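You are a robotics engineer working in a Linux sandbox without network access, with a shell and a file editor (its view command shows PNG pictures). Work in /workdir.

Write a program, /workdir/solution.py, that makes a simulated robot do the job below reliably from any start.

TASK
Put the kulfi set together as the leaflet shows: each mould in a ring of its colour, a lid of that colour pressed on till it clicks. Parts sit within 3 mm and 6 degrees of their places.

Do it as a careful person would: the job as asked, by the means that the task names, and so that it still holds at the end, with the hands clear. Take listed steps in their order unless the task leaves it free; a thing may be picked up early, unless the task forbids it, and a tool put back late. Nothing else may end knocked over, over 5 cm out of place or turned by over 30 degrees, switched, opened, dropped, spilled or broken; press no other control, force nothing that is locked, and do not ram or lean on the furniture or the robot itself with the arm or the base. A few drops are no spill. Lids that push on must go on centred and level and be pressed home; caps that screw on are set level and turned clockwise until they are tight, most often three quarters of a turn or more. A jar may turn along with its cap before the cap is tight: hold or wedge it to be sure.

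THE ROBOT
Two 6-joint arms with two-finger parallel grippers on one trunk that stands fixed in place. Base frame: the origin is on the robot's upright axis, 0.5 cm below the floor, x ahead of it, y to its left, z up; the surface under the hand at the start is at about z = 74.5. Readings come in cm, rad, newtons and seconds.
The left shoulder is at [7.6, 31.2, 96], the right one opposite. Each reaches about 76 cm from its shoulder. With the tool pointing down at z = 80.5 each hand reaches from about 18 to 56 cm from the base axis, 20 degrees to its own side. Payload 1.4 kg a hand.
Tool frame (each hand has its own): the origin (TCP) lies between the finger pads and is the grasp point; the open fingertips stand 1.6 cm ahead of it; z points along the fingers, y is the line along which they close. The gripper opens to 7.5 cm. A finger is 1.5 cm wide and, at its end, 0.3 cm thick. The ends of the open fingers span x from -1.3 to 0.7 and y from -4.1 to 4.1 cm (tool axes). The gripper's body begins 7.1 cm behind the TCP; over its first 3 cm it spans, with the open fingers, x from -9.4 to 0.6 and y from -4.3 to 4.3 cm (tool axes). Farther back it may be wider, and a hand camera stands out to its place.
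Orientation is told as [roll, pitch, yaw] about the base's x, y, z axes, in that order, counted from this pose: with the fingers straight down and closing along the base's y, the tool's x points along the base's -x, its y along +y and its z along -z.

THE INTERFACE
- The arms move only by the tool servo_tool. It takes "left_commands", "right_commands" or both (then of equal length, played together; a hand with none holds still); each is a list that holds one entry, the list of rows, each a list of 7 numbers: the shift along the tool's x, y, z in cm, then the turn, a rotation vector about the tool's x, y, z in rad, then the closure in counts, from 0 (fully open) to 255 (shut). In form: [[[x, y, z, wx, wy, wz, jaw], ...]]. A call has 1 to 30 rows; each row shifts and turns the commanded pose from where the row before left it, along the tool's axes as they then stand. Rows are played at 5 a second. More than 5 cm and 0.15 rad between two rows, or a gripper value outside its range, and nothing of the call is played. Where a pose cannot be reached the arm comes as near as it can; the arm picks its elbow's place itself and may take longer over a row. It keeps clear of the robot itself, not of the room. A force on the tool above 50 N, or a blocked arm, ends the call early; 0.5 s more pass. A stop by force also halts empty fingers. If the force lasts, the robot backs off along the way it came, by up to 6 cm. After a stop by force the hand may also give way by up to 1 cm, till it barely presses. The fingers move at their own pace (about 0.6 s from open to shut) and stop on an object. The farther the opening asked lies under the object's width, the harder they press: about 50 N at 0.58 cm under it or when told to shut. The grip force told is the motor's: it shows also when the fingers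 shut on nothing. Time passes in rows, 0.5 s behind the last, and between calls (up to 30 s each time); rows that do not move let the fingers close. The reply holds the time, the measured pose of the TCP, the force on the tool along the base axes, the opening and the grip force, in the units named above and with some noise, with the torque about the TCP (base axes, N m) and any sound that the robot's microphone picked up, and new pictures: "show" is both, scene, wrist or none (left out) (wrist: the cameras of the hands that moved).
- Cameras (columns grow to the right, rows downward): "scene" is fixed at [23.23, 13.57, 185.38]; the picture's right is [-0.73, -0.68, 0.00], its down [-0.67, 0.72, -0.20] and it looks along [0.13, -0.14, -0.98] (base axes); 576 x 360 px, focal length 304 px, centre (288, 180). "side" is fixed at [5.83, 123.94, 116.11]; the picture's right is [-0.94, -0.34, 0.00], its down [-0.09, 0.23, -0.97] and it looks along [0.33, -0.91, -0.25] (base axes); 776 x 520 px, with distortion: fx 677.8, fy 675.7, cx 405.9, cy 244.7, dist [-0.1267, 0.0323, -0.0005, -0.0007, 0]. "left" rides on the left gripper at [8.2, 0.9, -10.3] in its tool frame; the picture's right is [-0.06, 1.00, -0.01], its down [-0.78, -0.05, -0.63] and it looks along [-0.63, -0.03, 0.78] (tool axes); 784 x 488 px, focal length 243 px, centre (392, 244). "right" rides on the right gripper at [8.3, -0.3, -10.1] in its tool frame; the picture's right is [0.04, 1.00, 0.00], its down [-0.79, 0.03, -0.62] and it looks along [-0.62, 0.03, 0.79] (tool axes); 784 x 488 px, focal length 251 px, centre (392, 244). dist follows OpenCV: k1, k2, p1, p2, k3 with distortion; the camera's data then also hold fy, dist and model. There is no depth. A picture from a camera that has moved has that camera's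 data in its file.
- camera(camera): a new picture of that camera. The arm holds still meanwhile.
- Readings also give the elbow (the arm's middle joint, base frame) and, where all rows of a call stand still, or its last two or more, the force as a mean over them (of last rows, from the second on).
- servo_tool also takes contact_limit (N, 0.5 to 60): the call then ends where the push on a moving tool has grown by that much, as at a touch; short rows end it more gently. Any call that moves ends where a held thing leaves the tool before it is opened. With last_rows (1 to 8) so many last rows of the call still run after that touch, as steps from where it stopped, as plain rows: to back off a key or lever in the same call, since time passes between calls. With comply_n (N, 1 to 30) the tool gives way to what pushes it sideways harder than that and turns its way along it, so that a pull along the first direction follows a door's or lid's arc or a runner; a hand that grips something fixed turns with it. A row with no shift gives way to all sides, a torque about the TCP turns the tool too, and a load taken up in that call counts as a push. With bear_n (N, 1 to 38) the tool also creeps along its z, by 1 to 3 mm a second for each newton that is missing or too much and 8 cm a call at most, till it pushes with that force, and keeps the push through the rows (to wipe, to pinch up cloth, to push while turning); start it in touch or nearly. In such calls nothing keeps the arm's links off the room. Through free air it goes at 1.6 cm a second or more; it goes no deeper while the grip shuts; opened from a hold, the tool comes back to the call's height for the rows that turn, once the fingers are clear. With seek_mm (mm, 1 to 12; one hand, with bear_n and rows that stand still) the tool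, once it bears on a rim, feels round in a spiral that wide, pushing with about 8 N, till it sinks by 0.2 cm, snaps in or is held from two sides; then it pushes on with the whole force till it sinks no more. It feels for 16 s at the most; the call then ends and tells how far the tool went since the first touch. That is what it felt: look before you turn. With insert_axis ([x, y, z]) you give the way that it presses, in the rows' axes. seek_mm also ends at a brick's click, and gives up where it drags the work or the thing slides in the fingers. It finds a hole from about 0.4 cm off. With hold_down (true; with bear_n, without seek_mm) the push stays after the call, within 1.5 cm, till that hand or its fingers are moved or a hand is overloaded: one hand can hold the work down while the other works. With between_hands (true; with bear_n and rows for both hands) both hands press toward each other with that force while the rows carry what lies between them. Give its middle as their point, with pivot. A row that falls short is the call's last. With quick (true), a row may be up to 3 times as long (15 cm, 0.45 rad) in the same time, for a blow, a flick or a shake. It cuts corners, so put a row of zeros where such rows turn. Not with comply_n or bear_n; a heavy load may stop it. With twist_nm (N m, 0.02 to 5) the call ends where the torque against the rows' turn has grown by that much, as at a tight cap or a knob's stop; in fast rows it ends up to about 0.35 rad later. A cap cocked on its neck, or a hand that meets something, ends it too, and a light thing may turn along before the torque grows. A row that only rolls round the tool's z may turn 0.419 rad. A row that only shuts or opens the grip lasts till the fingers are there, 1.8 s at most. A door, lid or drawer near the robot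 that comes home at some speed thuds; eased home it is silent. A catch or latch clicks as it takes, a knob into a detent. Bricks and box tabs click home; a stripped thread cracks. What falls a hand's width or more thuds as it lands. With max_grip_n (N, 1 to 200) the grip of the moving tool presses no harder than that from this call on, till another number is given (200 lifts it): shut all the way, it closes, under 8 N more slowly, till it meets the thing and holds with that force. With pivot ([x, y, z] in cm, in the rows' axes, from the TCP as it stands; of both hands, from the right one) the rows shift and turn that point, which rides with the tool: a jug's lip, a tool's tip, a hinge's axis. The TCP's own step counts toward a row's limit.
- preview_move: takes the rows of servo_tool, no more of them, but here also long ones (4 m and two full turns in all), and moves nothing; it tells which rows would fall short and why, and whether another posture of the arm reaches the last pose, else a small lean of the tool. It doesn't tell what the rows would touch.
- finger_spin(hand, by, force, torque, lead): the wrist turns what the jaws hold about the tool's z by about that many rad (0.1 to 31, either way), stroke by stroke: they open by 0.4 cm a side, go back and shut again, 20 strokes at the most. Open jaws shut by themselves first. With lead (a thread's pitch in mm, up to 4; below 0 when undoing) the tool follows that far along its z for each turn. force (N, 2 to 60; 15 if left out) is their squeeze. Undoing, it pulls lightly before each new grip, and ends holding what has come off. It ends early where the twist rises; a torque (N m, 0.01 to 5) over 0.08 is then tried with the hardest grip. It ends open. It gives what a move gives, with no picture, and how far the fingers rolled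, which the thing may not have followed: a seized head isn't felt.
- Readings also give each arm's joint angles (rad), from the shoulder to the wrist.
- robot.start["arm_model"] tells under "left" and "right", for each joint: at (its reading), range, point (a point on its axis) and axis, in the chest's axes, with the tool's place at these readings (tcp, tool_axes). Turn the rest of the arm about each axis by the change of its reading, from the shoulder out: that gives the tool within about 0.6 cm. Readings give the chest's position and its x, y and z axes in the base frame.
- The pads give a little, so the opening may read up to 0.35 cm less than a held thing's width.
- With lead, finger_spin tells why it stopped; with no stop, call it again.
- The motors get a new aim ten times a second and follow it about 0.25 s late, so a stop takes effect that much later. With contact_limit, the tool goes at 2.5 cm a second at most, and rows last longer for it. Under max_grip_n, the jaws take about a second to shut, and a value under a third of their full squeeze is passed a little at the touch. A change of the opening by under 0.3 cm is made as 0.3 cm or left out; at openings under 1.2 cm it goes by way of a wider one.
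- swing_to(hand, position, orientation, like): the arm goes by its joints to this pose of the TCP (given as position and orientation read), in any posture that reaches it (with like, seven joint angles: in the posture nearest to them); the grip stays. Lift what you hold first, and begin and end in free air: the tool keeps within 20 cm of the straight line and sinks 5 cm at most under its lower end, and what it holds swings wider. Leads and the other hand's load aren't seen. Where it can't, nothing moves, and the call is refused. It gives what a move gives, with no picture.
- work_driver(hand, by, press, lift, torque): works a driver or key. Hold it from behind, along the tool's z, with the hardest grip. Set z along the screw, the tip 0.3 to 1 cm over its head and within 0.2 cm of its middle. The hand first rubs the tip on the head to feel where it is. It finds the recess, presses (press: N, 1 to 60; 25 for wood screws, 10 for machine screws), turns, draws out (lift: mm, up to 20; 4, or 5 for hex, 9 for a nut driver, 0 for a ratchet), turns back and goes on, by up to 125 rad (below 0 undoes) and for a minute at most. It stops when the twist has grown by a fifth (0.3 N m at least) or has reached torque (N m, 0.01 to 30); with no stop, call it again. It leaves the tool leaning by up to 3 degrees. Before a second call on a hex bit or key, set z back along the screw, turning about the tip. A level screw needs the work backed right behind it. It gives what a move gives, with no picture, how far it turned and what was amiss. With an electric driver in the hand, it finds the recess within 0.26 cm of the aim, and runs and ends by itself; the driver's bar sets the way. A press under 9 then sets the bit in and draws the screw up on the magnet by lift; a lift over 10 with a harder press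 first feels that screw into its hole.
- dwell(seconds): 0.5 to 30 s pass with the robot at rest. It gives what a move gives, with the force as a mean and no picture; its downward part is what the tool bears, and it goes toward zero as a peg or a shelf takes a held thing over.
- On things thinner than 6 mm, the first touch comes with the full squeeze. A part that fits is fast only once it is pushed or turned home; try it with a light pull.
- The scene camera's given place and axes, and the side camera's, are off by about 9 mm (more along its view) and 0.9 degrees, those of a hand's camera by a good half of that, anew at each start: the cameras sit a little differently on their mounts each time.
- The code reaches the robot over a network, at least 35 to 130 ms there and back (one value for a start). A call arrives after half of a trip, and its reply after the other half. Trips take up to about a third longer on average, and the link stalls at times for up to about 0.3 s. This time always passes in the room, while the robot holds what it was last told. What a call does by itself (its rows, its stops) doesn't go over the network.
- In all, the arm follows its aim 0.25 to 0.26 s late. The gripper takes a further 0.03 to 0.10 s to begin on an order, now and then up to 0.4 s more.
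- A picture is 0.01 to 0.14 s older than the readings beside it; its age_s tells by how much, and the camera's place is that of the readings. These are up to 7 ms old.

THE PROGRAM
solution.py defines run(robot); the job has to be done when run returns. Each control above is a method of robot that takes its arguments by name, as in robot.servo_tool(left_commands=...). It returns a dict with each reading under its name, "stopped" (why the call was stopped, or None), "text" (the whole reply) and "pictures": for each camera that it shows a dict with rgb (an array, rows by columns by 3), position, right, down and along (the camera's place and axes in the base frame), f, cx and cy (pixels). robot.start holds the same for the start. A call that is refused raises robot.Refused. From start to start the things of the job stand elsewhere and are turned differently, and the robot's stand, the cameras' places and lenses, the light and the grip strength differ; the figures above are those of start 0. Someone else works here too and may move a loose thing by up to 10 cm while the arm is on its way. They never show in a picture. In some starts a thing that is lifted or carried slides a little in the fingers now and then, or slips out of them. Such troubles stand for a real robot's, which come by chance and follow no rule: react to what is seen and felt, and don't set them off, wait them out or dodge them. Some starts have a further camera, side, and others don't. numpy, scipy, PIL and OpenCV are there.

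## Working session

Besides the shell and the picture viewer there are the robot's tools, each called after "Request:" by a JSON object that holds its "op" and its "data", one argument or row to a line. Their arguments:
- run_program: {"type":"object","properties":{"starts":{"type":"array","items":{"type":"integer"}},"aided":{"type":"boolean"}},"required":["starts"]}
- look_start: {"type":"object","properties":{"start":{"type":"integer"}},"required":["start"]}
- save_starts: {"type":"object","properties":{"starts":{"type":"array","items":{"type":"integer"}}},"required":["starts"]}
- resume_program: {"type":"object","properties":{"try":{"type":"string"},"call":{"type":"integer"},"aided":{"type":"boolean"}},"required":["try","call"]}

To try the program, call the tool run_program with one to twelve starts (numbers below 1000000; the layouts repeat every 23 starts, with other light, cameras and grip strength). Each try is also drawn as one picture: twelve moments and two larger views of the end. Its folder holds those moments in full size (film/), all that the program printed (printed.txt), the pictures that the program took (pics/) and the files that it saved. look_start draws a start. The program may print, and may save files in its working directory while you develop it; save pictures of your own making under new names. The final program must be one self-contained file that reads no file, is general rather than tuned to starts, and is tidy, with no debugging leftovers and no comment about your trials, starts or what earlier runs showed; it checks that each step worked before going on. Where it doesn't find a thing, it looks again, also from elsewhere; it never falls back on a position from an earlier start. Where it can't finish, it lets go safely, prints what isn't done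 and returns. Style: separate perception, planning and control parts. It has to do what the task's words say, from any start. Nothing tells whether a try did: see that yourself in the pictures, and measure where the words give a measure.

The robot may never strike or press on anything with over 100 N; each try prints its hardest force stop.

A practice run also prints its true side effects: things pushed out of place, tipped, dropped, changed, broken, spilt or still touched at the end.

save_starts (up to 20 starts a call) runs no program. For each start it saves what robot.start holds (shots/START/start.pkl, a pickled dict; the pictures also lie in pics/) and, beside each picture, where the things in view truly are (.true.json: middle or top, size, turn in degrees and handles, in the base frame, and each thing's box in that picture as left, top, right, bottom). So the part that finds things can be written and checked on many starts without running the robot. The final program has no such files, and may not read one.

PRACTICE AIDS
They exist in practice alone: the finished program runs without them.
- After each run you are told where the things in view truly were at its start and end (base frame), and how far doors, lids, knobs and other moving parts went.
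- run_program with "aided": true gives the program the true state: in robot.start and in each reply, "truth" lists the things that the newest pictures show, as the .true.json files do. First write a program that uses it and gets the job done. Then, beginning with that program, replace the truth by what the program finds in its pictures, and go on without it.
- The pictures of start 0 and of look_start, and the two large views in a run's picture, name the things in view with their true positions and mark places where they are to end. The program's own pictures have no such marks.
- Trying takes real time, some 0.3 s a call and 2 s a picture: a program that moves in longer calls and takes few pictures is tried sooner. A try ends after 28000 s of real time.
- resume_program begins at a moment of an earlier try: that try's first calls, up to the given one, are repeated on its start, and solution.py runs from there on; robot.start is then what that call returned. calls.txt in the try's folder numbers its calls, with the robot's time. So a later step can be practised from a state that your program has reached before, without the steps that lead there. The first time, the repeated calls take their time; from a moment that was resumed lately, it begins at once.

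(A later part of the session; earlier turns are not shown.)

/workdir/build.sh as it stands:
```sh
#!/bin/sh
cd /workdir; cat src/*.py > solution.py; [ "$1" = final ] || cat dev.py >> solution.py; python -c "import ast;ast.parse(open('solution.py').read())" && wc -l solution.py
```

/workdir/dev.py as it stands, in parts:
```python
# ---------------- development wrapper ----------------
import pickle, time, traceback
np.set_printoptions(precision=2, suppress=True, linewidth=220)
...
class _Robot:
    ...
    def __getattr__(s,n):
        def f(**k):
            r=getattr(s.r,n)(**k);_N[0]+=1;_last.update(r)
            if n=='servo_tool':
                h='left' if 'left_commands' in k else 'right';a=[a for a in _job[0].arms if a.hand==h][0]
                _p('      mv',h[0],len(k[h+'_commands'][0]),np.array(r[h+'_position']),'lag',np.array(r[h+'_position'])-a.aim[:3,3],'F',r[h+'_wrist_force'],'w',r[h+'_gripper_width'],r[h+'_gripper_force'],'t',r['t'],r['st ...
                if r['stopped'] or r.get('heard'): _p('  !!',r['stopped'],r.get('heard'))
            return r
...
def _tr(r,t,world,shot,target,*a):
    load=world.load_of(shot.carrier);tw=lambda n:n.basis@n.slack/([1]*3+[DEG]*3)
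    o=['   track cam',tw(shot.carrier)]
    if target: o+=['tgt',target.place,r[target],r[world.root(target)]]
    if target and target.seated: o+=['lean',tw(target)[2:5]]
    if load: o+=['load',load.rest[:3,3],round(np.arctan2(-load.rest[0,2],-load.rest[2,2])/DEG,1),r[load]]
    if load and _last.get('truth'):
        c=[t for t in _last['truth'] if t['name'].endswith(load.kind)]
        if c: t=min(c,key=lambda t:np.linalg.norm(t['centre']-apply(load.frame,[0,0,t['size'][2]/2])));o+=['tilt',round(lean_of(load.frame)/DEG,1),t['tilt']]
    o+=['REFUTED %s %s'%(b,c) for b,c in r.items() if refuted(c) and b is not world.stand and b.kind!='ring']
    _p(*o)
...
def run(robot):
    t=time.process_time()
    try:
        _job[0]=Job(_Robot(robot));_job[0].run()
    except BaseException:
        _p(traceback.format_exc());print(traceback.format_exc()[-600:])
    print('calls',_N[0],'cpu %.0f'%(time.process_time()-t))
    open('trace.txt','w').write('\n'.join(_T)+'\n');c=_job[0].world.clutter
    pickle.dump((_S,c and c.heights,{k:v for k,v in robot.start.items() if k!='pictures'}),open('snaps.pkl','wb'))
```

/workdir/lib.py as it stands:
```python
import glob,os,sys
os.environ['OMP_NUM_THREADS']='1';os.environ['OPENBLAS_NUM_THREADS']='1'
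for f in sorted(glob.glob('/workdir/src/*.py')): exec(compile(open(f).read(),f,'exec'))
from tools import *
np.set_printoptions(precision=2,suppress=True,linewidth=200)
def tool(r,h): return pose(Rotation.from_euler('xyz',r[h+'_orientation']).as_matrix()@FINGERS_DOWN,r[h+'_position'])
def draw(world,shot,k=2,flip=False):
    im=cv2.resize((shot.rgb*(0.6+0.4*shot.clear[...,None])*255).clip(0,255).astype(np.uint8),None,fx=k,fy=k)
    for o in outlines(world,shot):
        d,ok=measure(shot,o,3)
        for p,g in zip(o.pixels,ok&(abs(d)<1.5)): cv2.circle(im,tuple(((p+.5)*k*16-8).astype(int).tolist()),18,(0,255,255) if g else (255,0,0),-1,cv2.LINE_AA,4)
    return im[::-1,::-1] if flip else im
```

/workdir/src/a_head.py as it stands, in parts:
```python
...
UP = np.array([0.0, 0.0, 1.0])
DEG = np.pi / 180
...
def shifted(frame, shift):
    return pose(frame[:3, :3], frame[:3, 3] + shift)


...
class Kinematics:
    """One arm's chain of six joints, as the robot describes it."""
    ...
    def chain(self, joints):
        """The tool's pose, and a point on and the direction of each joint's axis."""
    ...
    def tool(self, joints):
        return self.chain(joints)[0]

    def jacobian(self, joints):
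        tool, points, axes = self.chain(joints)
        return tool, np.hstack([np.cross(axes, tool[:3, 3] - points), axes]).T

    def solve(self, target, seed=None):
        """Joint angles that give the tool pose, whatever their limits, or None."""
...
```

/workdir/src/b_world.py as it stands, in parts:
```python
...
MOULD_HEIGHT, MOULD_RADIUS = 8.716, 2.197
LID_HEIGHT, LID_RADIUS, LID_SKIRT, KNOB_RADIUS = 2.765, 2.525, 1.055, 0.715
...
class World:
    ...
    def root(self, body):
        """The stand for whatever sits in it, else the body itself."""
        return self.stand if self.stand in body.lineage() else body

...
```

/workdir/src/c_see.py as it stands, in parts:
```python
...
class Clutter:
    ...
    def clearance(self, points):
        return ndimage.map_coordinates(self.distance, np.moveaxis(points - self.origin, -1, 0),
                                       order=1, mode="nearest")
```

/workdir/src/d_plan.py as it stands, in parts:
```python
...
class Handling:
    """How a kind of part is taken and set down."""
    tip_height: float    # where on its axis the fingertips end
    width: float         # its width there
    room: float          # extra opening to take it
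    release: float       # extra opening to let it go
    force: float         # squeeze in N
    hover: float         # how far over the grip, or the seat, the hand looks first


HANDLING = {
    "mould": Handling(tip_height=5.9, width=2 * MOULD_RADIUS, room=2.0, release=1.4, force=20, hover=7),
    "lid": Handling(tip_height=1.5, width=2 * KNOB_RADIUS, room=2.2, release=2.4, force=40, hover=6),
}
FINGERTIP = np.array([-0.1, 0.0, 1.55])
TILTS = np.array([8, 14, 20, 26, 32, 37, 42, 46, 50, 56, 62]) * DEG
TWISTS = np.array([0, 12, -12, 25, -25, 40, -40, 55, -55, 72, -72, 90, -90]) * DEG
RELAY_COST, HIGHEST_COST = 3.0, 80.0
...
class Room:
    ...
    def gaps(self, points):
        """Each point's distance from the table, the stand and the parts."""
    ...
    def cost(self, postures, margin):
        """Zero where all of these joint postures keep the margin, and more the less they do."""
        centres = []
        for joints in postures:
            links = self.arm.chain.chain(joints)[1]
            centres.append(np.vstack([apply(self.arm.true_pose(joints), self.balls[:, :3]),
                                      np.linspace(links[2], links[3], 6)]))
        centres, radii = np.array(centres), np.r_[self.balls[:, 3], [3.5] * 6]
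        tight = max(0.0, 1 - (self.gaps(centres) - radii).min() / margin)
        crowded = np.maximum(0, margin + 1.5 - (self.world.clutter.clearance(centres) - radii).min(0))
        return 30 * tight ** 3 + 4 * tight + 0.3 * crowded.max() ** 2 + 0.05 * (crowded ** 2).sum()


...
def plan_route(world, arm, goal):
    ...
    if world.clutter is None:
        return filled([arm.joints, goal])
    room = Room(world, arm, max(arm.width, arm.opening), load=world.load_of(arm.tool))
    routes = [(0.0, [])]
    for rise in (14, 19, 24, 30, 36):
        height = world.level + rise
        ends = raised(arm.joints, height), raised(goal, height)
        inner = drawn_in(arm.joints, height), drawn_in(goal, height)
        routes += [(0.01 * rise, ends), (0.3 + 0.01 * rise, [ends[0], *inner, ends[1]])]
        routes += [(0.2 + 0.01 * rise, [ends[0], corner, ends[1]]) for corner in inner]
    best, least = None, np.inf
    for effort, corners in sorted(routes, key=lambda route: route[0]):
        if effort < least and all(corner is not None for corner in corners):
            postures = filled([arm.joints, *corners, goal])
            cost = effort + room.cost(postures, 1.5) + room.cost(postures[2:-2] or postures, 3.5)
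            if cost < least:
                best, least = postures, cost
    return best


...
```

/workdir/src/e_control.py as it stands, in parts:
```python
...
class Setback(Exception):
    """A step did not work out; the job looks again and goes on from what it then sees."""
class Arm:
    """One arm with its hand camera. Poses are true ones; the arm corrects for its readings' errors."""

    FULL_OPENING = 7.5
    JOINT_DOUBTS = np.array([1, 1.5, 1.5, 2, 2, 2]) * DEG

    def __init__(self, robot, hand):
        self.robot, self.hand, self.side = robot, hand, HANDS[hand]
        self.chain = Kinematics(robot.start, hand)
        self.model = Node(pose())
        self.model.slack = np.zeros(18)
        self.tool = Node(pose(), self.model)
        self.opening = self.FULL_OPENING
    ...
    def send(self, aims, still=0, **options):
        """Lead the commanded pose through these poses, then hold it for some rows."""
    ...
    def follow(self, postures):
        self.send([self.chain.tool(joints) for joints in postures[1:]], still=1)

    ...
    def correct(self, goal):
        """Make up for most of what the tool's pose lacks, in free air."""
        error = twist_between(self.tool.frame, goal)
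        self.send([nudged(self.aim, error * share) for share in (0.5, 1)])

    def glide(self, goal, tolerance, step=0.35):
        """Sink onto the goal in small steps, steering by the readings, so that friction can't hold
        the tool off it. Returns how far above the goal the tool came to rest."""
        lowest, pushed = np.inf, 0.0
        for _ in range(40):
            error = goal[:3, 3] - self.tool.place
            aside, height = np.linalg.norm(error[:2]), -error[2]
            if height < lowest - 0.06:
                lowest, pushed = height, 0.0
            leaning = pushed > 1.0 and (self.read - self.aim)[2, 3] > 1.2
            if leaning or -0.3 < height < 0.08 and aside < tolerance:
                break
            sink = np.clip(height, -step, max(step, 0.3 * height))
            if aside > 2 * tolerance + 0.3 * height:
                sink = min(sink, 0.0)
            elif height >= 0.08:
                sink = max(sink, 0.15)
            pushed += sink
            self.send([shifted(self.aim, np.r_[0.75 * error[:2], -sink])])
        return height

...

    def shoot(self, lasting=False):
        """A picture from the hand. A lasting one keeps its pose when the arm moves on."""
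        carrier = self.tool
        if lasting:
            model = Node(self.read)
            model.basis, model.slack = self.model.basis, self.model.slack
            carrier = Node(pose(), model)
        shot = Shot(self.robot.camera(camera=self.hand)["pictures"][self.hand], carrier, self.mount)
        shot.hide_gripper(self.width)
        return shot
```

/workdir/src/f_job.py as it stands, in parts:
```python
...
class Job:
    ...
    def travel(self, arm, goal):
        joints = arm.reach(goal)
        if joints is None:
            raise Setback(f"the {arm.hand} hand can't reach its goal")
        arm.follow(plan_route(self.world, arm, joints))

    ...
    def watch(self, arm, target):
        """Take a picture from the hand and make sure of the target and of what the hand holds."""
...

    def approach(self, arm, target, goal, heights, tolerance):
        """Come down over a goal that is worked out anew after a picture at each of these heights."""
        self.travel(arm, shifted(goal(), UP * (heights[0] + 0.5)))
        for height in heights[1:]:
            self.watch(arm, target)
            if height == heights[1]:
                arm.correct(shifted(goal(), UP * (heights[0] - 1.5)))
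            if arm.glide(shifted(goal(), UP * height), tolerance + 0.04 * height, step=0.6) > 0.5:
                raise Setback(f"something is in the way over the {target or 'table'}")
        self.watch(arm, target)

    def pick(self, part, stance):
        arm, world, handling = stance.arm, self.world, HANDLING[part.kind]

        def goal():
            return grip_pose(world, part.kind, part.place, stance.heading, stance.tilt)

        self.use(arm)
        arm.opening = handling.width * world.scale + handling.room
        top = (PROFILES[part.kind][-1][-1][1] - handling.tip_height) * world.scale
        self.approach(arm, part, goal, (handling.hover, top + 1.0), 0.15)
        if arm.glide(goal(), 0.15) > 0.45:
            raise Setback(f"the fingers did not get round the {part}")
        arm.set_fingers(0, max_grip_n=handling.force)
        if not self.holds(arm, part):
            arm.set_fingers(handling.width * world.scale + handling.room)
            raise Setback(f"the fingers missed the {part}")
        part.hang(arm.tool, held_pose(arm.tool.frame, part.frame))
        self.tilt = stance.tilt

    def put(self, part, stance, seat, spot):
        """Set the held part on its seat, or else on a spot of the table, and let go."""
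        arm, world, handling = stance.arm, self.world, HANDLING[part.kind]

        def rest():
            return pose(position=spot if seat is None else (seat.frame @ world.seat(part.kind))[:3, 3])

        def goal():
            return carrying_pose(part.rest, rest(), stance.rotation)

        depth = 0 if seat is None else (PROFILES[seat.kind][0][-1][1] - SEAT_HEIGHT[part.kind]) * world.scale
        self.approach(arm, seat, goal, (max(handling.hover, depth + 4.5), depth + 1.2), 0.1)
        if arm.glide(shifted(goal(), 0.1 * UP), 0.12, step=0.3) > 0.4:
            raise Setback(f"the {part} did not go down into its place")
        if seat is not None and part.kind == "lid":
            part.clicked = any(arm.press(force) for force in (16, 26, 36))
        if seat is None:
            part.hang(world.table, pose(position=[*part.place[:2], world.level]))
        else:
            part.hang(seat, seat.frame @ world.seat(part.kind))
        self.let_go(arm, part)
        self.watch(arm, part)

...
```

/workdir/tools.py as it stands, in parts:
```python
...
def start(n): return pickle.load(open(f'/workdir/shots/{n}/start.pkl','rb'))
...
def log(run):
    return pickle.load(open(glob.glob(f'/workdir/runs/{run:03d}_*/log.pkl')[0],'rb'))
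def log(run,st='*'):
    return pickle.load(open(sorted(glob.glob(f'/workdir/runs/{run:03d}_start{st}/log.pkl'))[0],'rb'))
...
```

View /workdir/v/a.png

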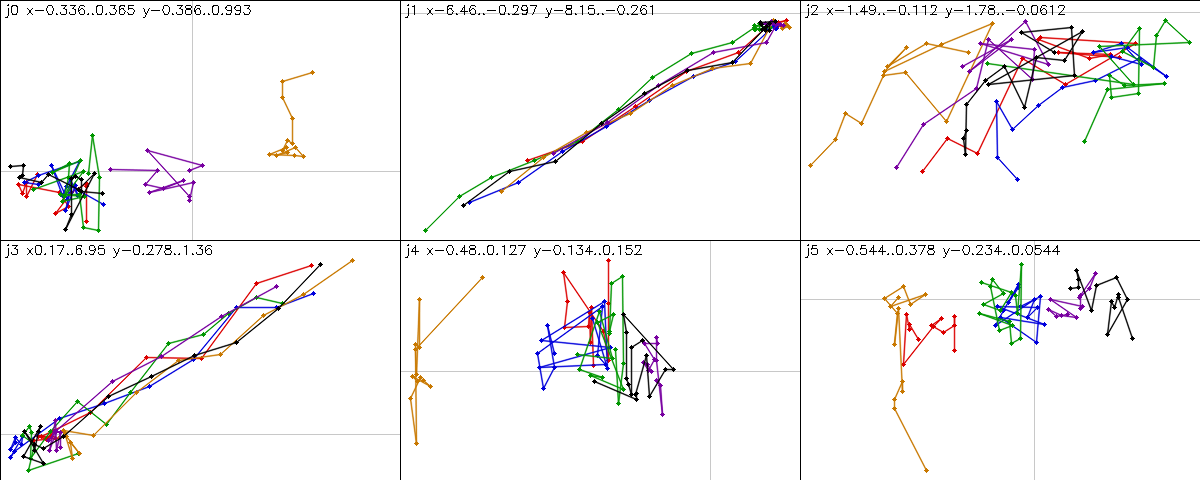

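```bash
cd /workdir && cat > exp/k2.py <<'E'
import sys; sys.path[:0]=['/workdir']
from lib import *
D=log(12);S=start(0);A=[];B=[]
for hand,o in D:
    K=Kinematics(S,hand);a=[];b=[]
    for aim,read,q,F,M in o:
        qr=K.solve(read,q);qa=K.solve(aim,q);J=K.jacobian(qr)[1]/np.array([100]*3+[1]*3)[:,None]
        a.append(np.linalg.inv(J.T)*(qr-qa));b.append(np.r_[F,M])
    print((qr-qa)/DEG,J.T@b[-1],a[-1]@[80,80,80,10,10,10],b[-1])
    A+=list(a-np.mean(a,0));B+=list(b-np.mean(b,0))
A=np.array(A);B=np.array(B)
for sl,w in((slice(0,3),np.ones(3)),(slice(0,6),np.array([1,1,1,20,20,20]))):
    k=np.linalg.lstsq((A[:,sl]*w[:,None]).reshape(-1,6),(B[:,sl]*w).ravel(),rcond=None)[0];print(k,(A@k-B).std(0))
E
python exp/k2.py
```

```text
[-0.2  -4.56 -1.08  5.55 -0.16 -0.19] [-0.33 -5.54 -1.3   1.31  0.15 -0.07] [-5.91  5.71 23.74 -0.53 -0.41 -0.04] [-4.27  4.65 22.38  0.08  0.13 -0.03]
[-0.16 -5.49 -0.73  5.59 -0.19 -0.03] [-0.22 -7.13 -1.37  1.1   0.07 -0.01] [-8.31 11.29 22.38 -0.68 -0.4  -0.04] [-6.08  8.31 21.61  0.13  0.1   0.01]
[-0.19 -6.21 -0.49  5.03 -0.15 -0.05] [-0.01 -8.15 -1.05  1.02  0.03  0.01] [-10.01  17.13  22.81  -0.69  -0.31  -0.06] [-8.28 13.17 22.06  0.21  0.09  0.03]
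[ 0.22 -4.98 -1.49  6.29 -0.36 -0.26] [ 0.65 -6.7  -1.25  1.36  0.13 -0.23] [-4.71  4.24 20.47  0.31  0.68  0.17] [-7.06  6.62 20.13  0.06  0.09  0.  ]
[-0.01 -4.14 -1.17  4.93 -0.09  0.11] [ 0.01 -5.26 -1.27  1.15 -0.01  0.  ] [-4.81 -3.67 21.68  0.15 -0.19 -0.02] [-4.63 -3.54 20.92 -0.05  0.07  0.  ]
[-0.17 -5.6  -0.92  5.71 -0.11  0.24] [-0.15 -7.25 -0.96  1.32  0.04 -0.05] [ -7.61 -10.23  23.04   0.37  -0.17  -0.02] [-7.22 -9.65 22.43 -0.04  0.03  0.04]
[-0.2  -6.46 -0.56  1.91 -0.    0.31] [ 0.14 -7.7  -1.15  0.52 -0.05 -0.01] [-10.99 -18.44  22.85   1.06  -0.54  -0.01] [ -7.9  -12.2   20.13  -0.08   0.04   0.02]
[ 0.35 -6.   -1.32  6.95 -0.14 -0.54] [ 0.99 -7.96 -1.78  1.33  0.07 -0.18] [-7.86 -8.24 24.07  0.42  0.15  0.01] [-8.15 -6.63 23.4  -0.05  0.1  -0.04]
[ -5.22  66.4   -2.85  24.22  64.98 -44.22] [0.48 0.69 0.61 0.25 0.22 0.09]
[  7.21  53.34 -23.64  16.94   0.56   1.41] [0.55 0.8  1.75 0.13 0.1  0.03]
```

```bash
cd /workdir && cat > ed.py <<'E'
def sub(f,a,b,n=1):
    p='/workdir/src/'+f if not f.startswith('/') else f;s=open(p).read();assert s.count(a)>=1,('missing',a[:60]);assert n!=1 or s.count(a)==1,('many',a[:60]);open(p,'w').write(s.replace(a,b))
def between(f,a,b,new):
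    p='/workdir/src/'+f if not f.startswith('/') else f;s=open(p).read();i=s.index(a);j=s.index(b,i+1) if b else len(s);open(p,'w').write(s[:i]+new+s[j:])
E
python - <<'E'
from ed import *
between('e_control.py','    def glide(','    def shoot(','''    def glide(self, goal, gate=0.0, tolerance=np.inf):
        """Sink onto the goal in small steps, steering by the readings, so that friction can't hold
        the tool off it. It waits to be within the tolerance before it passes the gate's height.
        Returns how far above the goal the tool came to rest."""
        lowest, pushed, waits = np.inf, 0.0, 0
        while True:
            error = goal[:3, 3] - self.tool.place
            aside, height = np.linalg.norm(error[:2]), -error[2]
            if height < lowest - 0.08:
                lowest, pushed = height, 0.0
            wait = waits < 6 and height > gate - 0.2 and aside > tolerance + 0.4 * max(0, height - gate - 0.4)
            if pushed > 1.6 or height < 0.15 and not wait:
                return height
            sink = 0.0 if wait else np.clip(0.3 * height, 0.25, 0.8)
            pushed, waits = pushed + sink, waits + wait
            self.send([shifted(self.aim, np.r_[0.6 * np.clip(error[:2], -1, 1), -sink])])

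    def set_fingers(self, opening, **options):
        self.opening = min(opening, self.FULL_OPENING)
        self.send([], still=3 if opening else 6, **options)

    def press(self, most):
        """Push straight down, ever harder, till the held part clicks; ease off; tell whether it did.

        The joints are springs, so each is aimed beyond its place by what the force will bend it.
        """
        resting, place = self.chain.solve(self.aim, self.joints), self.tool.place
        jacobian = self.chain.jacobian(self.joints)[1]
        per_newton = -jacobian[2] / 100 / self.STIFFNESS
        joints, clicked = resting, False
        for _ in np.arange(0, most, self.PRESS_STEP):
            drift = np.r_[(place - self.tool.place)[:2], np.zeros(4)]
            if clicked or np.linalg.norm(drift) > 0.6:
                break
            step = self.PRESS_STEP * per_newton + np.linalg.solve(jacobian, drift)
            reply = self.send([self.chain.tool(joints + share * step) for share in (0.5, 1)])
            joints, clicked = joints + step, any(sound in str(reply.get("heard")) for sound in ("snap", "click"))
        self.follow(np.linspace(joints, resting, 8))
        return clicked

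''')
sub('e_control.py','''    JOINT_DOUBTS =''','''    STIFFNESS = np.array([80, 80, 80, 12, 12, 12])  # N m per rad
    PRESS_STEP = 3.0  # N
    JOINT_DOUBTS =''')
sub('d_plan.py','''        tight = max(0.0, 1 - (self.gaps(centres) - radii).min() / margin)
        crowded = np.maximum(0, margin + 1.5 - (self.world.clutter.clearance(centres) - radii).min(0))
''','''        margin = np.reshape(margin, (-1, 1))
        tight = max(0.0, 1 - ((self.gaps(centres) - radii) / margin).min())
        crowded = np.maximum(0, margin + 1 + radii - self.world.clutter.clearance(centres)).max(0)
''')
sub('d_plan.py','''            cost = effort + room.cost(postures, 1.5) + room.cost(postures[2:-2] or postures, 3.5)
''','''            places = np.array([arm.chain.tool(joints)[:3, 3] for joints in postures])
            from_ends = np.linalg.norm(places[:, None] - places[[0, -1]], axis=2).min(1)
            cost = effort + room.cost(postures, np.minimum(3.5, 1.5 + 0.3 * from_ends))
''')
sub('d_plan.py',"0.01 * rise","0.02 * rise",0)
sub('f_job.py',"def approach(self, arm, target, goal, heights, tolerance):","def approach(self, arm, target, goal, high, low):")
between('f_job.py','        """Come down over a goal','    def pick(','''        """Come down over a goal that is worked out anew after a picture at each of two heights."""
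        self.travel(arm, shifted(goal(), UP * (high + 0.5)))
        self.watch(arm, target)
        arm.correct(shifted(goal(), UP * (high - 0.5)))
        if arm.glide(shifted(goal(), UP * low), tolerance=0.4) > 0.5:
            raise Setback(f"something is in the way over the {target or 'table'}")
        self.watch(arm, target)

''')
sub('f_job.py',"(handling.hover, top + 1.0), 0.15)","handling.hover, top + 1.3)")
sub('f_job.py',"arm.glide(goal(), 0.15) > 0.45","arm.glide(shifted(goal(), 0.1 * UP), tolerance=0.25) > 0.4")
sub('f_job.py',"(max(handling.hover, depth + 4.5), depth + 1.2), 0.1)","max(handling.hover, depth + 4.5), depth + 1.6)")
sub('f_job.py',"arm.glide(shifted(goal(), 0.1 * UP), 0.12, step=0.3) > 0.4","arm.glide(goal(), depth, handling.play) > 0.45")
sub('f_job.py',"any(arm.press(force) for force in (16, 26, 36))","arm.press(36)")
sub('d_plan.py','''    hover: float ''','''    play: float          # how far off the middle it may enter its seat
    hover: float ''')
between('d_plan.py','HANDLING = {','FINGERTIP','''HANDLING = {
    "mould": Handling(tip_height=5.9, width=2 * MOULD_RADIUS, room=2.0, release=1.4,
                      force=20, play=0.3, hover=7),
    "lid": Handling(tip_height=1.5, width=2 * KNOB_RADIUS, room=2.2, release=2.4,
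                    force=40, play=0.16, hover=6),
}
''')
sub('/workdir/dev.py',"np.array(r[h+'_position']),'lag',np.array(r[h+'_position'])-a.aim[:3,3],'F',r[h+'_wrist_force'],'w',r[h+'_gripper_width'],r[h+'_gripper_force'],'t',r['t'],","np.array(r[h+'_position']),'lag',np.array(r[h+'_position'])-a.aim[:3,3],'F',np.array(r[h+'_wrist_force']).round().astype(int),'w',r[h+'_gripper_width'],")
sub('/workdir/dev.py',"r[target],r[world.root(target)]]","'%d/%d'%tuple(r[target]),'%d/%d'%tuple(r[world.root(target)])]")
sub('/workdir/dev.py',",r[load]]",",'%d/%d'%tuple(r[load])]")
sub('/workdir/dev.py',"    print('calls'","""    if 'truth' in robot.start:
        T=robot.camera(camera='scene')['truth'];json.dump(T,open('end.json','w'))
    print('calls'""")
sub('/workdir/dev.py',"import pickle,","import json, pickle,")
E
./build.sh
```

```text
1553 solution.py
```

Request:
{"op": "run_program", "data": {
  "starts": [2,4,5,8,15,21],
  "aided": true
}}

```text
start 2: the program ran to its end; ended at 744 s after 615 calls; force stops 0; side effects: none; picture: runs/013_start2/film.png
truly, at the start (base frame, cm): kulfi stand middle [43.5, 11.9, 76.8], turned -49.0 degrees; kulfi mould middle [58.8, -11.8, 79.1], turned 119.0 degrees; kulfi mould middle [63.8, 33.6, 79.1], turned 113.0 degrees; kulfi mould middle [51.5, -14.7, 79.1], turned 94.0 degrees; kulfi mould middle [52.2, 34.6, 79.1], turned 87.0 degrees; kulfi mould middle [59.6, -1.1, 79.1], turned 129.0 degrees; kulfi mould middle [41.0, 31.0, 79.1], turned 74.0 degrees; mould lid middle [34.8, 44.0, 76.0], turned 107.0 degrees; mould lid middle [43.1, 50.7, 76.0], turned 85.0 degrees; mould lid middle [63.2, -24.1, 76.0], turned 86.0 degrees; mould lid middle [49.4, -5.8, 76.0], turned 104.0 degrees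; mould lid middle [43.3, -24.2, 76.0], turned 73.0 degrees; mould lid middle [51.9, 45.6, 76.0], turned 70.0 degrees
truly, at the end (base frame, cm): kulfi stand middle [43.6, 11.9, 76.8], turned -49.0 degrees; kulfi mould middle [36.1, 15.0, 79.8], turned 155.0 degrees; kulfi mould middle [41.6, 19.8, 79.8], turned 84.0 degrees; kulfi mould middle [40.9, 9.6, 79.8], turned 123.0 degrees; kulfi mould middle [46.4, 14.3, 79.8], turned 60.0 degrees; kulfi mould middle [45.7, 4.0, 79.8], turned 169.0 degrees; kulfi mould middle [51.2, 8.8, 79.8], turned 49.0 degrees; mould lid middle [36.1, 15.0, 85.0], turned 54.0 degrees; mould lid middle [41.6, 19.8, 85.0], turned 36.0 degrees; mould lid middle [40.9, 9.6, 85.0], turned 128.0 degrees; mould lid middle [46.4, 14.3, 85.0], turned 111.0 degrees; mould lid middle [45.7, 4.0, 85.0], turned 105.0 degrees; mould lid middle [51.2, 8.8, 85.0], turned 26.0 degrees; mill case middle [18.5, 57.1, 81.6], turned -151.0 degrees
calls 614 cpu 26

start 4: the program ran to its end; ended at 756 s after 592 calls; force stops 0; side effects: none; picture: runs/013_start4/film.png
truly, at the start (base frame, cm): kulfi stand middle [53.8, 11.6, 76.2], turned -79.0 degrees; kulfi mould middle [59.8, -15.3, 78.2], turned 57.0 degrees; kulfi mould middle [32.1, 18.7, 78.2], turned 91.0 degrees; kulfi mould middle [60.5, 45.7, 78.2], turned 52.0 degrees; kulfi mould middle [39.3, -8.1, 78.2], turned 104.0 degrees; kulfi mould middle [54.4, -7.4, 78.2], turned 110.0 degrees; kulfi mould middle [48.5, 32.3, 78.2], turned 82.0 degrees; mould lid middle [62.9, -25.3, 75.3], turned 102.0 degrees; mould lid middle [37.2, 30.6, 75.3], turned 53.0 degrees; mould lid middle [44.5, 47.4, 75.3], turned 98.0 degrees; mould lid middle [42.4, -1.3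, 75.3], turned 117.0 degrees; mould lid middle [53.0, 52.3, 75.3], turned 68.0 degrees; mould lid middle [46.7, -17.8, 75.3], turned 98.0 degrees; washing-up liquid middle [46.9, -37.9, 85.2], turned 90.0 degrees; mill case middle [29.8, 64.7, 81.1], turned -63.0 degrees; leaflet middle [72.9, 18.3, 87.7], turned -80.0 degrees
truly, at the end (base frame, cm): kulfi stand middle [53.8, 11.6, 76.2], turned -79.0 degrees; kulfi mould middle [49.2, 17.4, 78.9], turned 88.0 degrees; kulfi mould middle [55.9, 18.8, 78.9], turned 143.0 degrees; kulfi mould middle [57.2, 12.2, 78.9], turned 41.0 degrees; kulfi mould middle [50.5, 10.9, 78.9], turned 118.0 degrees; kulfi mould middle [58.6, 5.7, 78.9], turned 117.0 degrees; kulfi mould middle [51.9, 4.4, 78.9], turned 36.0 degrees; mould lid middle [49.2, 17.4, 83.7], turned 146.0 degrees; mould lid middle [55.9, 18.8, 83.7], turned 105.0 degrees; mould lid middle [50.5, 10.9, 83.7], turned 50.0 degrees; mould lid middle [57.2, 12.2, 83.7], turned 165.0 degrees; mould lid middle [58.6, 5.7, 83.7], turned 43.0 degrees; mould lid middle [51.9, 4.4, 83.7], turned 118.0 degrees; mill case middle [29.8, 64.7, 81.1], turned -63.0 degrees; washing-up liquid middle [46.9, -37.9, 85.2], turned 90.0 degrees
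Looking again, as the yellow mould did not go down into its place.
calls 591 cpu 29

start 5: the program ran to its end; ended at 727 s after 617 calls; force stops 0; side effects: none; picture: runs/013_start5/film.png
truly, at the start (base frame, cm): kulfi stand middle [43.8, 13.5, 76.6], turned -83.0 degrees; kulfi mould middle [43.0, 30.0, 78.9], turned 81.0 degrees; kulfi mould middle [63.3, -1.1, 78.9], turned 74.0 degrees; kulfi mould middle [58.7, -7.8, 78.9], turned 99.0 degrees; kulfi mould middle [65.1, 27.4, 78.9], turned 128.0 degrees; kulfi mould middle [56.5, 17.7, 78.9], turned 93.0 degrees; kulfi mould middle [35.5, -6.1, 78.9], turned 63.0 degrees; mould lid middle [38.0, -21.5, 75.7], turned 73.0 degrees; mould lid middle [56.6, 51.7, 75.7], turned 82.0 degrees; mould lid middle [50.1, 36.9, 75.7], turned 101.0 degrees; mould lid middle [69.7, -16.2, 75.7], turned 81.0 degrees; mould lid middle [45.7, -12.8, 75.7], turned 108.0 degrees; mould lid middle [35.7, 37.3, 75.7], turned 132.0 degrees; tumbler middle [17.0, 51.1, 78.8], turned 43.0 degrees; mill case middle [63.5, -33.5, 81.3], turned 112.0 degrees
truly, at the end (base frame, cm): kulfi stand middle [43.8, 13.5, 76.6], turned -83.0 degrees; kulfi mould middle [46.6, 21.4, 79.7], turned 70.0 degrees; kulfi mould middle [39.2, 20.4, 79.7], turned 85.0 degrees; kulfi mould middle [40.1, 13.1, 79.7], turned 126.0 degrees; kulfi mould middle [47.6, 14.0, 79.7], turned 152.0 degrees; kulfi mould middle [41.1, 5.7, 79.7], turned 58.0 degrees; kulfi mould middle [48.6, 6.5, 79.7], turned 72.0 degrees; mould lid middle [39.2, 20.4, 85.0], turned 115.0 degrees; mould lid middle [46.6, 21.4, 85.0], turned 46.0 degrees; mould lid middle [47.6, 14.0, 85.0], turned 72.0 degrees; mould lid middle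 [40.1, 13.1, 85.0], turned 121.0 degrees; mould lid middle [41.1, 5.7, 85.0], turned 130.0 degrees; mould lid middle [48.6, 6.5, 85.0], turned 91.0 degrees; tumbler middle [17.0, 51.1, 78.8], turned 43.0 degrees
calls 616 cpu 26

start 8: the program ran to its end; ended at 866 s after 714 calls; force stops 0; side effects: none; picture: runs/013_start8/film.png
truly, at the start (base frame, cm): kulfi stand middle [50.6, 6.4, 75.9], turned -54.0 degrees; kulfi mould middle [59.1, -15.4, 78.0], turned 68.0 degrees; kulfi mould middle [54.3, 34.5, 78.0], turned 93.0 degrees; kulfi mould middle [55.9, -22.0, 78.0], turned 76.0 degrees; kulfi mould middle [37.6, -13.7, 78.0], turned 73.0 degrees; kulfi mould middle [44.1, 26.9, 78.0], turned 131.0 degrees; kulfi mould middle [57.2, 25.9, 78.0], turned 98.0 degrees; mould lid middle [46.0, 33.6, 75.1], turned 89.0 degrees; mould lid middle [41.9, -24.3, 75.1], turned 66.0 degrees; mould lid middle [37.2, 31.5, 75.1], turned 133.0 degrees; mould lid middle [43.8, -11.4, 75.1], turned 109.0 degrees; mould lid middle [66.2, 41.7, 75.1], turned 82.0 degrees; mould lid middle [64.9, -30.3, 75.1], turned 82.0 degrees; kitchen roll middle [41.6, -40.8, 85.3], turned 124.0 degrees; water bottle middle [39.9, 47.5, 87.1], turned 122.0 degrees
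truly, at the end (base frame, cm): kulfi stand middle [50.7, 6.3, 75.9], turned -54.0 degrees; kulfi mould middle [49.4, 13.6, 78.7], turned 69.0 degrees; kulfi mould middle [47.9, 4.4, 78.7], turned 145.0 degrees; kulfi mould middle [53.4, 8.3, 78.7], turned 89.0 degrees; kulfi mould middle [51.9, -1.0, 78.7], turned 114.0 degrees; kulfi mould middle [57.3, 2.9, 78.7], turned 70.0 degrees; mould lid middle [49.4, 13.6, 83.4], turned 62.0 degrees; mould lid middle [44.1, 9.7, 83.4], turned 91.0 degrees; mould lid middle [58.4, 43.6, 75.3], turned -177.0 degrees; mould lid middle [53.4, 8.3, 83.4], turned 133.0 degrees; mould lid middle [63.0, 41.2, 75.1], turned 77.0 degrees; mould lid middle [64.9, -30.3, 75.1], turned 82.0 degrees; water bottle middle [39.9, 47.5, 87.1], turned 122.0 degrees; mill case middle [56.9, 60.2, 80.9], turned -95.0 degrees; kitchen roll middle [41.6, -40.8, 85.3], turned 124.0 degrees; leaflet middle [78.8, -1.1, 86.9], turned -77.0 degrees
Looking again, as the yellow lid did not go down into its place.
Looking again, as the left arm stopped: stopped in row 2 (left hand): the arm was blocked; the commanded pose is now the measured one.
Looking again, as the left hand can't reach its goal.
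Looking again, as the left hand can't reach its goal.
Looking again, as the left hand can't reach its goal.
Looking again, as the left hand can't reach its goal.
Looking again, as the left hand can't reach its goal.
Looking again, as the left hand can't reach its goal.
Looking again, as the yellow lid is not where it was.
Looking again, as the fingers missed the green lid.
Looking again, as the fingers did not get round the green lid.
route(self.world, arm, arm.chain.reach(high_pose(arm, spec))))
    ~~~~~~~~~~^^^^^^^^^^^^^^^^^^^^^^^^^^^^^^^^^^^^^^^^^^^^^^^^^^^^^^^^^^^^^^^^^^^^
  File "solution.py", line 1221, in follow
    self.send([self.chain.tool(joints) for joints in postures[1:]], still=1)
    ~~~~~~~~~^^^^^^^^^^^^^^^^^^^^^^^^^^^^^^^^^^^^^^^^^^^^^^^^^^^^^^^^^^^^^^^
  File "solution.py", line 1217, in send
    raise Setback(f"the {self.hand} arm stopped: {reply['stopped']}")
<run_path>.Setback: the left arm stopped: stopped in row 10 (left hand): the held thing left the tool; the commanded pose is now the measured one

calls 713 cpu 39

start 15: the program ran to its end; ended at 1251 s after 1106 calls; force stops 2, the hardest at 52 N; side effects: none; picture: runs/013_start15/film.png
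truly, at the start (base frame, cm): kulfi stand middle [51.0, 9.0, 75.7], turned -119.0 degrees; kulfi mould middle [60.2, -12.5, 77.8], turned 64.0 degrees; kulfi mould middle [68.3, 33.5, 77.8], turned 86.0 degrees; kulfi mould middle [47.1, -18.1, 77.8], turned 87.0 degrees; kulfi mould middle [58.7, 28.8, 77.8], turned 85.0 degrees; kulfi mould middle [48.1, 29.3, 77.8], turned 82.0 degrees; kulfi mould middle [36.4, -15.4, 77.8], turned 102.0 degrees; mould lid middle [57.6, -20.4, 74.9], turned 109.0 degrees; mould lid middle [40.3, -30.3, 74.9], turned 84.0 degrees; mould lid middle [35.8, 37.0, 74.9], turned 101.0 degrees; mould lid middle [58.6, 48.9, 74.9], turned 81.0 degrees; mould lid middle [46.0, -10.4, 74.9], turned 68.0 degrees; mould lid middle [58.3, 38.8, 74.9], turned 61.0 degrees; canister middle [29.1, -50.5, 81.8], turned -129.0 degrees; steel tumbler middle [45.8, 43.8, 78.2], turned 8.0 degrees; dark green bottle middle [64.4, -33.2, 86.1], turned -48.0 degrees
truly, at the end (base frame, cm): kulfi stand middle [52.4, 9.1, 75.7], turned -120.0 degrees; kulfi mould middle [52.8, 16.6, 78.5], turned 65.0 degrees; kulfi mould middle [58.7, 13.3, 78.5], turned 52.0 degrees; kulfi mould middle [49.2, 10.9, 78.7], turned 134.0 degrees; kulfi mould middle [55.4, 7.7, 78.7], turned 107.0 degrees; kulfi mould middle [46.1, 4.8, 78.5], turned 86.0 degrees; kulfi mould middle [52.0, 1.4, 78.5], turned 106.0 degrees; mould lid middle [52.8, 16.6, 83.4], turned 170.0 degrees; mould lid middle [58.7, 13.3, 83.4], turned 162.0 degrees; mould lid middle [55.8, 9.4, 83.3], turned 61.0 degrees; mould lid middle [52.3, 6.1, 79.4], turned 64.0 degrees; mould lid middle [52.0, 1.4, 83.4], turned 82.0 degrees; mould lid middle [46.1, 4.8, 83.4], turned 6.0 degrees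; canister middle [29.1, -50.5, 81.8], turned -129.0 degrees
Looking again, as the yellow lid is not where it was.
Looking again, as the pink lid did not go down into its place.
Looking again, as the left arm stopped: stopped in row 2 (left hand): the arm was blocked; the commanded pose is now the measured one.
Looking again, as the pink lid did not go down into its place.
Looking again, as the left arm stopped: stopped in row 1 (left hand): the force on the tool passed its limit at 50 N (the readings are from after the stop); the commanded pose is now the measured one.
Looking again, as the left arm stopped: stopped in row 1 (left hand): the force on the tool passed its limit at 52 N (the readings are from after the stop); the commanded pose is now the measured one.
Looking again, as the left arm stopped: stopped in row 2 (left hand): the arm was blocked; the commanded pose is now the measured one.
Looking again, as the left arm stopped: stopped in row 1 (left hand): the arm was blocked; the commanded pose is now the measured one.
Looking again, as the pink lid can't be made out in the fingers.
Looking again, as no pink lid can be brought to its place.
Looking again, as no pink lid can be brought to its place.
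Looking again, as no pink lid can be brought to its place.
Not done: a pink mould lacks its lid.
Not done: a pink mould lacks its lid.
calls 1105 cpu 54

start 21: the program ran to its end; ended at 973 s after 824 calls; force stops 1, the hardest at 53 N; side effects: none; picture: runs/013_start21/film.png
truly, at the start (base frame, cm): kulfi stand middle [45.4, 3.1, 76.0], turned -81.0 degrees; kulfi mould middle [59.4, -24.5, 78.1], turned 70.0 degrees; kulfi mould middle [57.6, 26.5, 78.1], turned 63.0 degrees; kulfi mould middle [72.5, 21.1, 78.1], turned 74.0 degrees; kulfi mould middle [42.2, 19.6, 78.1], turned 117.0 degrees; kulfi mould middle [63.3, -19.6, 78.1], turned 83.0 degrees; kulfi mould middle [51.6, -24.9, 78.1], turned 81.0 degrees; mould lid middle [42.3, 29.2, 75.2], turned 79.0 degrees; mould lid middle [43.3, -37.6, 75.2], turned 102.0 degrees; mould lid middle [59.2, -41.2, 75.2], turned 80.0 degrees; mould lid middle [51.1, -18.7, 75.2], turned 108.0 degrees; mould lid middle [69.2, 36.1, 75.2], turned 64.0 degrees; mould lid middle [47.5, 39.1, 75.2], turned 116.0 degrees; tumbler middle [34.5, -55.6, 78.4], turned 44.0 degrees; washing-up liquid middle [64.1, 9.9, 85.1], turned -39.0 degrees
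truly, at the end (base frame, cm): kulfi stand middle [45.5, 3.1, 76.0], turned -81.0 degrees; kulfi mould middle [41.1, 9.3, 78.8], turned 100.0 degrees; kulfi mould middle [48.0, 10.1, 79.1], turned 52.0 degrees; kulfi mould middle [42.1, 2.6, 78.8], turned 99.0 degrees; kulfi mould middle [48.9, 3.6, 78.8], turned 88.0 degrees; kulfi mould middle [43.2, -4.2, 78.8], turned 96.0 degrees; kulfi mould middle [49.9, -3.2, 78.8], turned 131.0 degrees; mould lid middle [48.9, 8.6, 83.6], turned 66.0 degrees; mould lid middle [41.1, 9.3, 83.7], turned -169.0 degrees; mould lid middle [42.1, 2.6, 83.7], turned 136.0 degrees; mould lid middle [48.9, 3.6, 83.7], turned 132.0 degrees; mould lid middle [43.2, -4.2, 83.7], turned 17.0 degrees; mould lid middle [49.9, -3.2, 83.7], turned 67.0 degrees; tumbler middle [34.5, -55.6, 78.4], turned 44.0 degrees
Looking again, as the pink lid did not go down into its place.
Looking again, as the pink lid did not go down into its place.
Looking again, as the left arm stopped: stopped in row 2 (left hand): the force on the tool passed its limit at 53 N (the readings are from after the stop); the commanded pose is now the measured one.
Not done: a pink mould lacks its lid.
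calls 823 cpu 38
```

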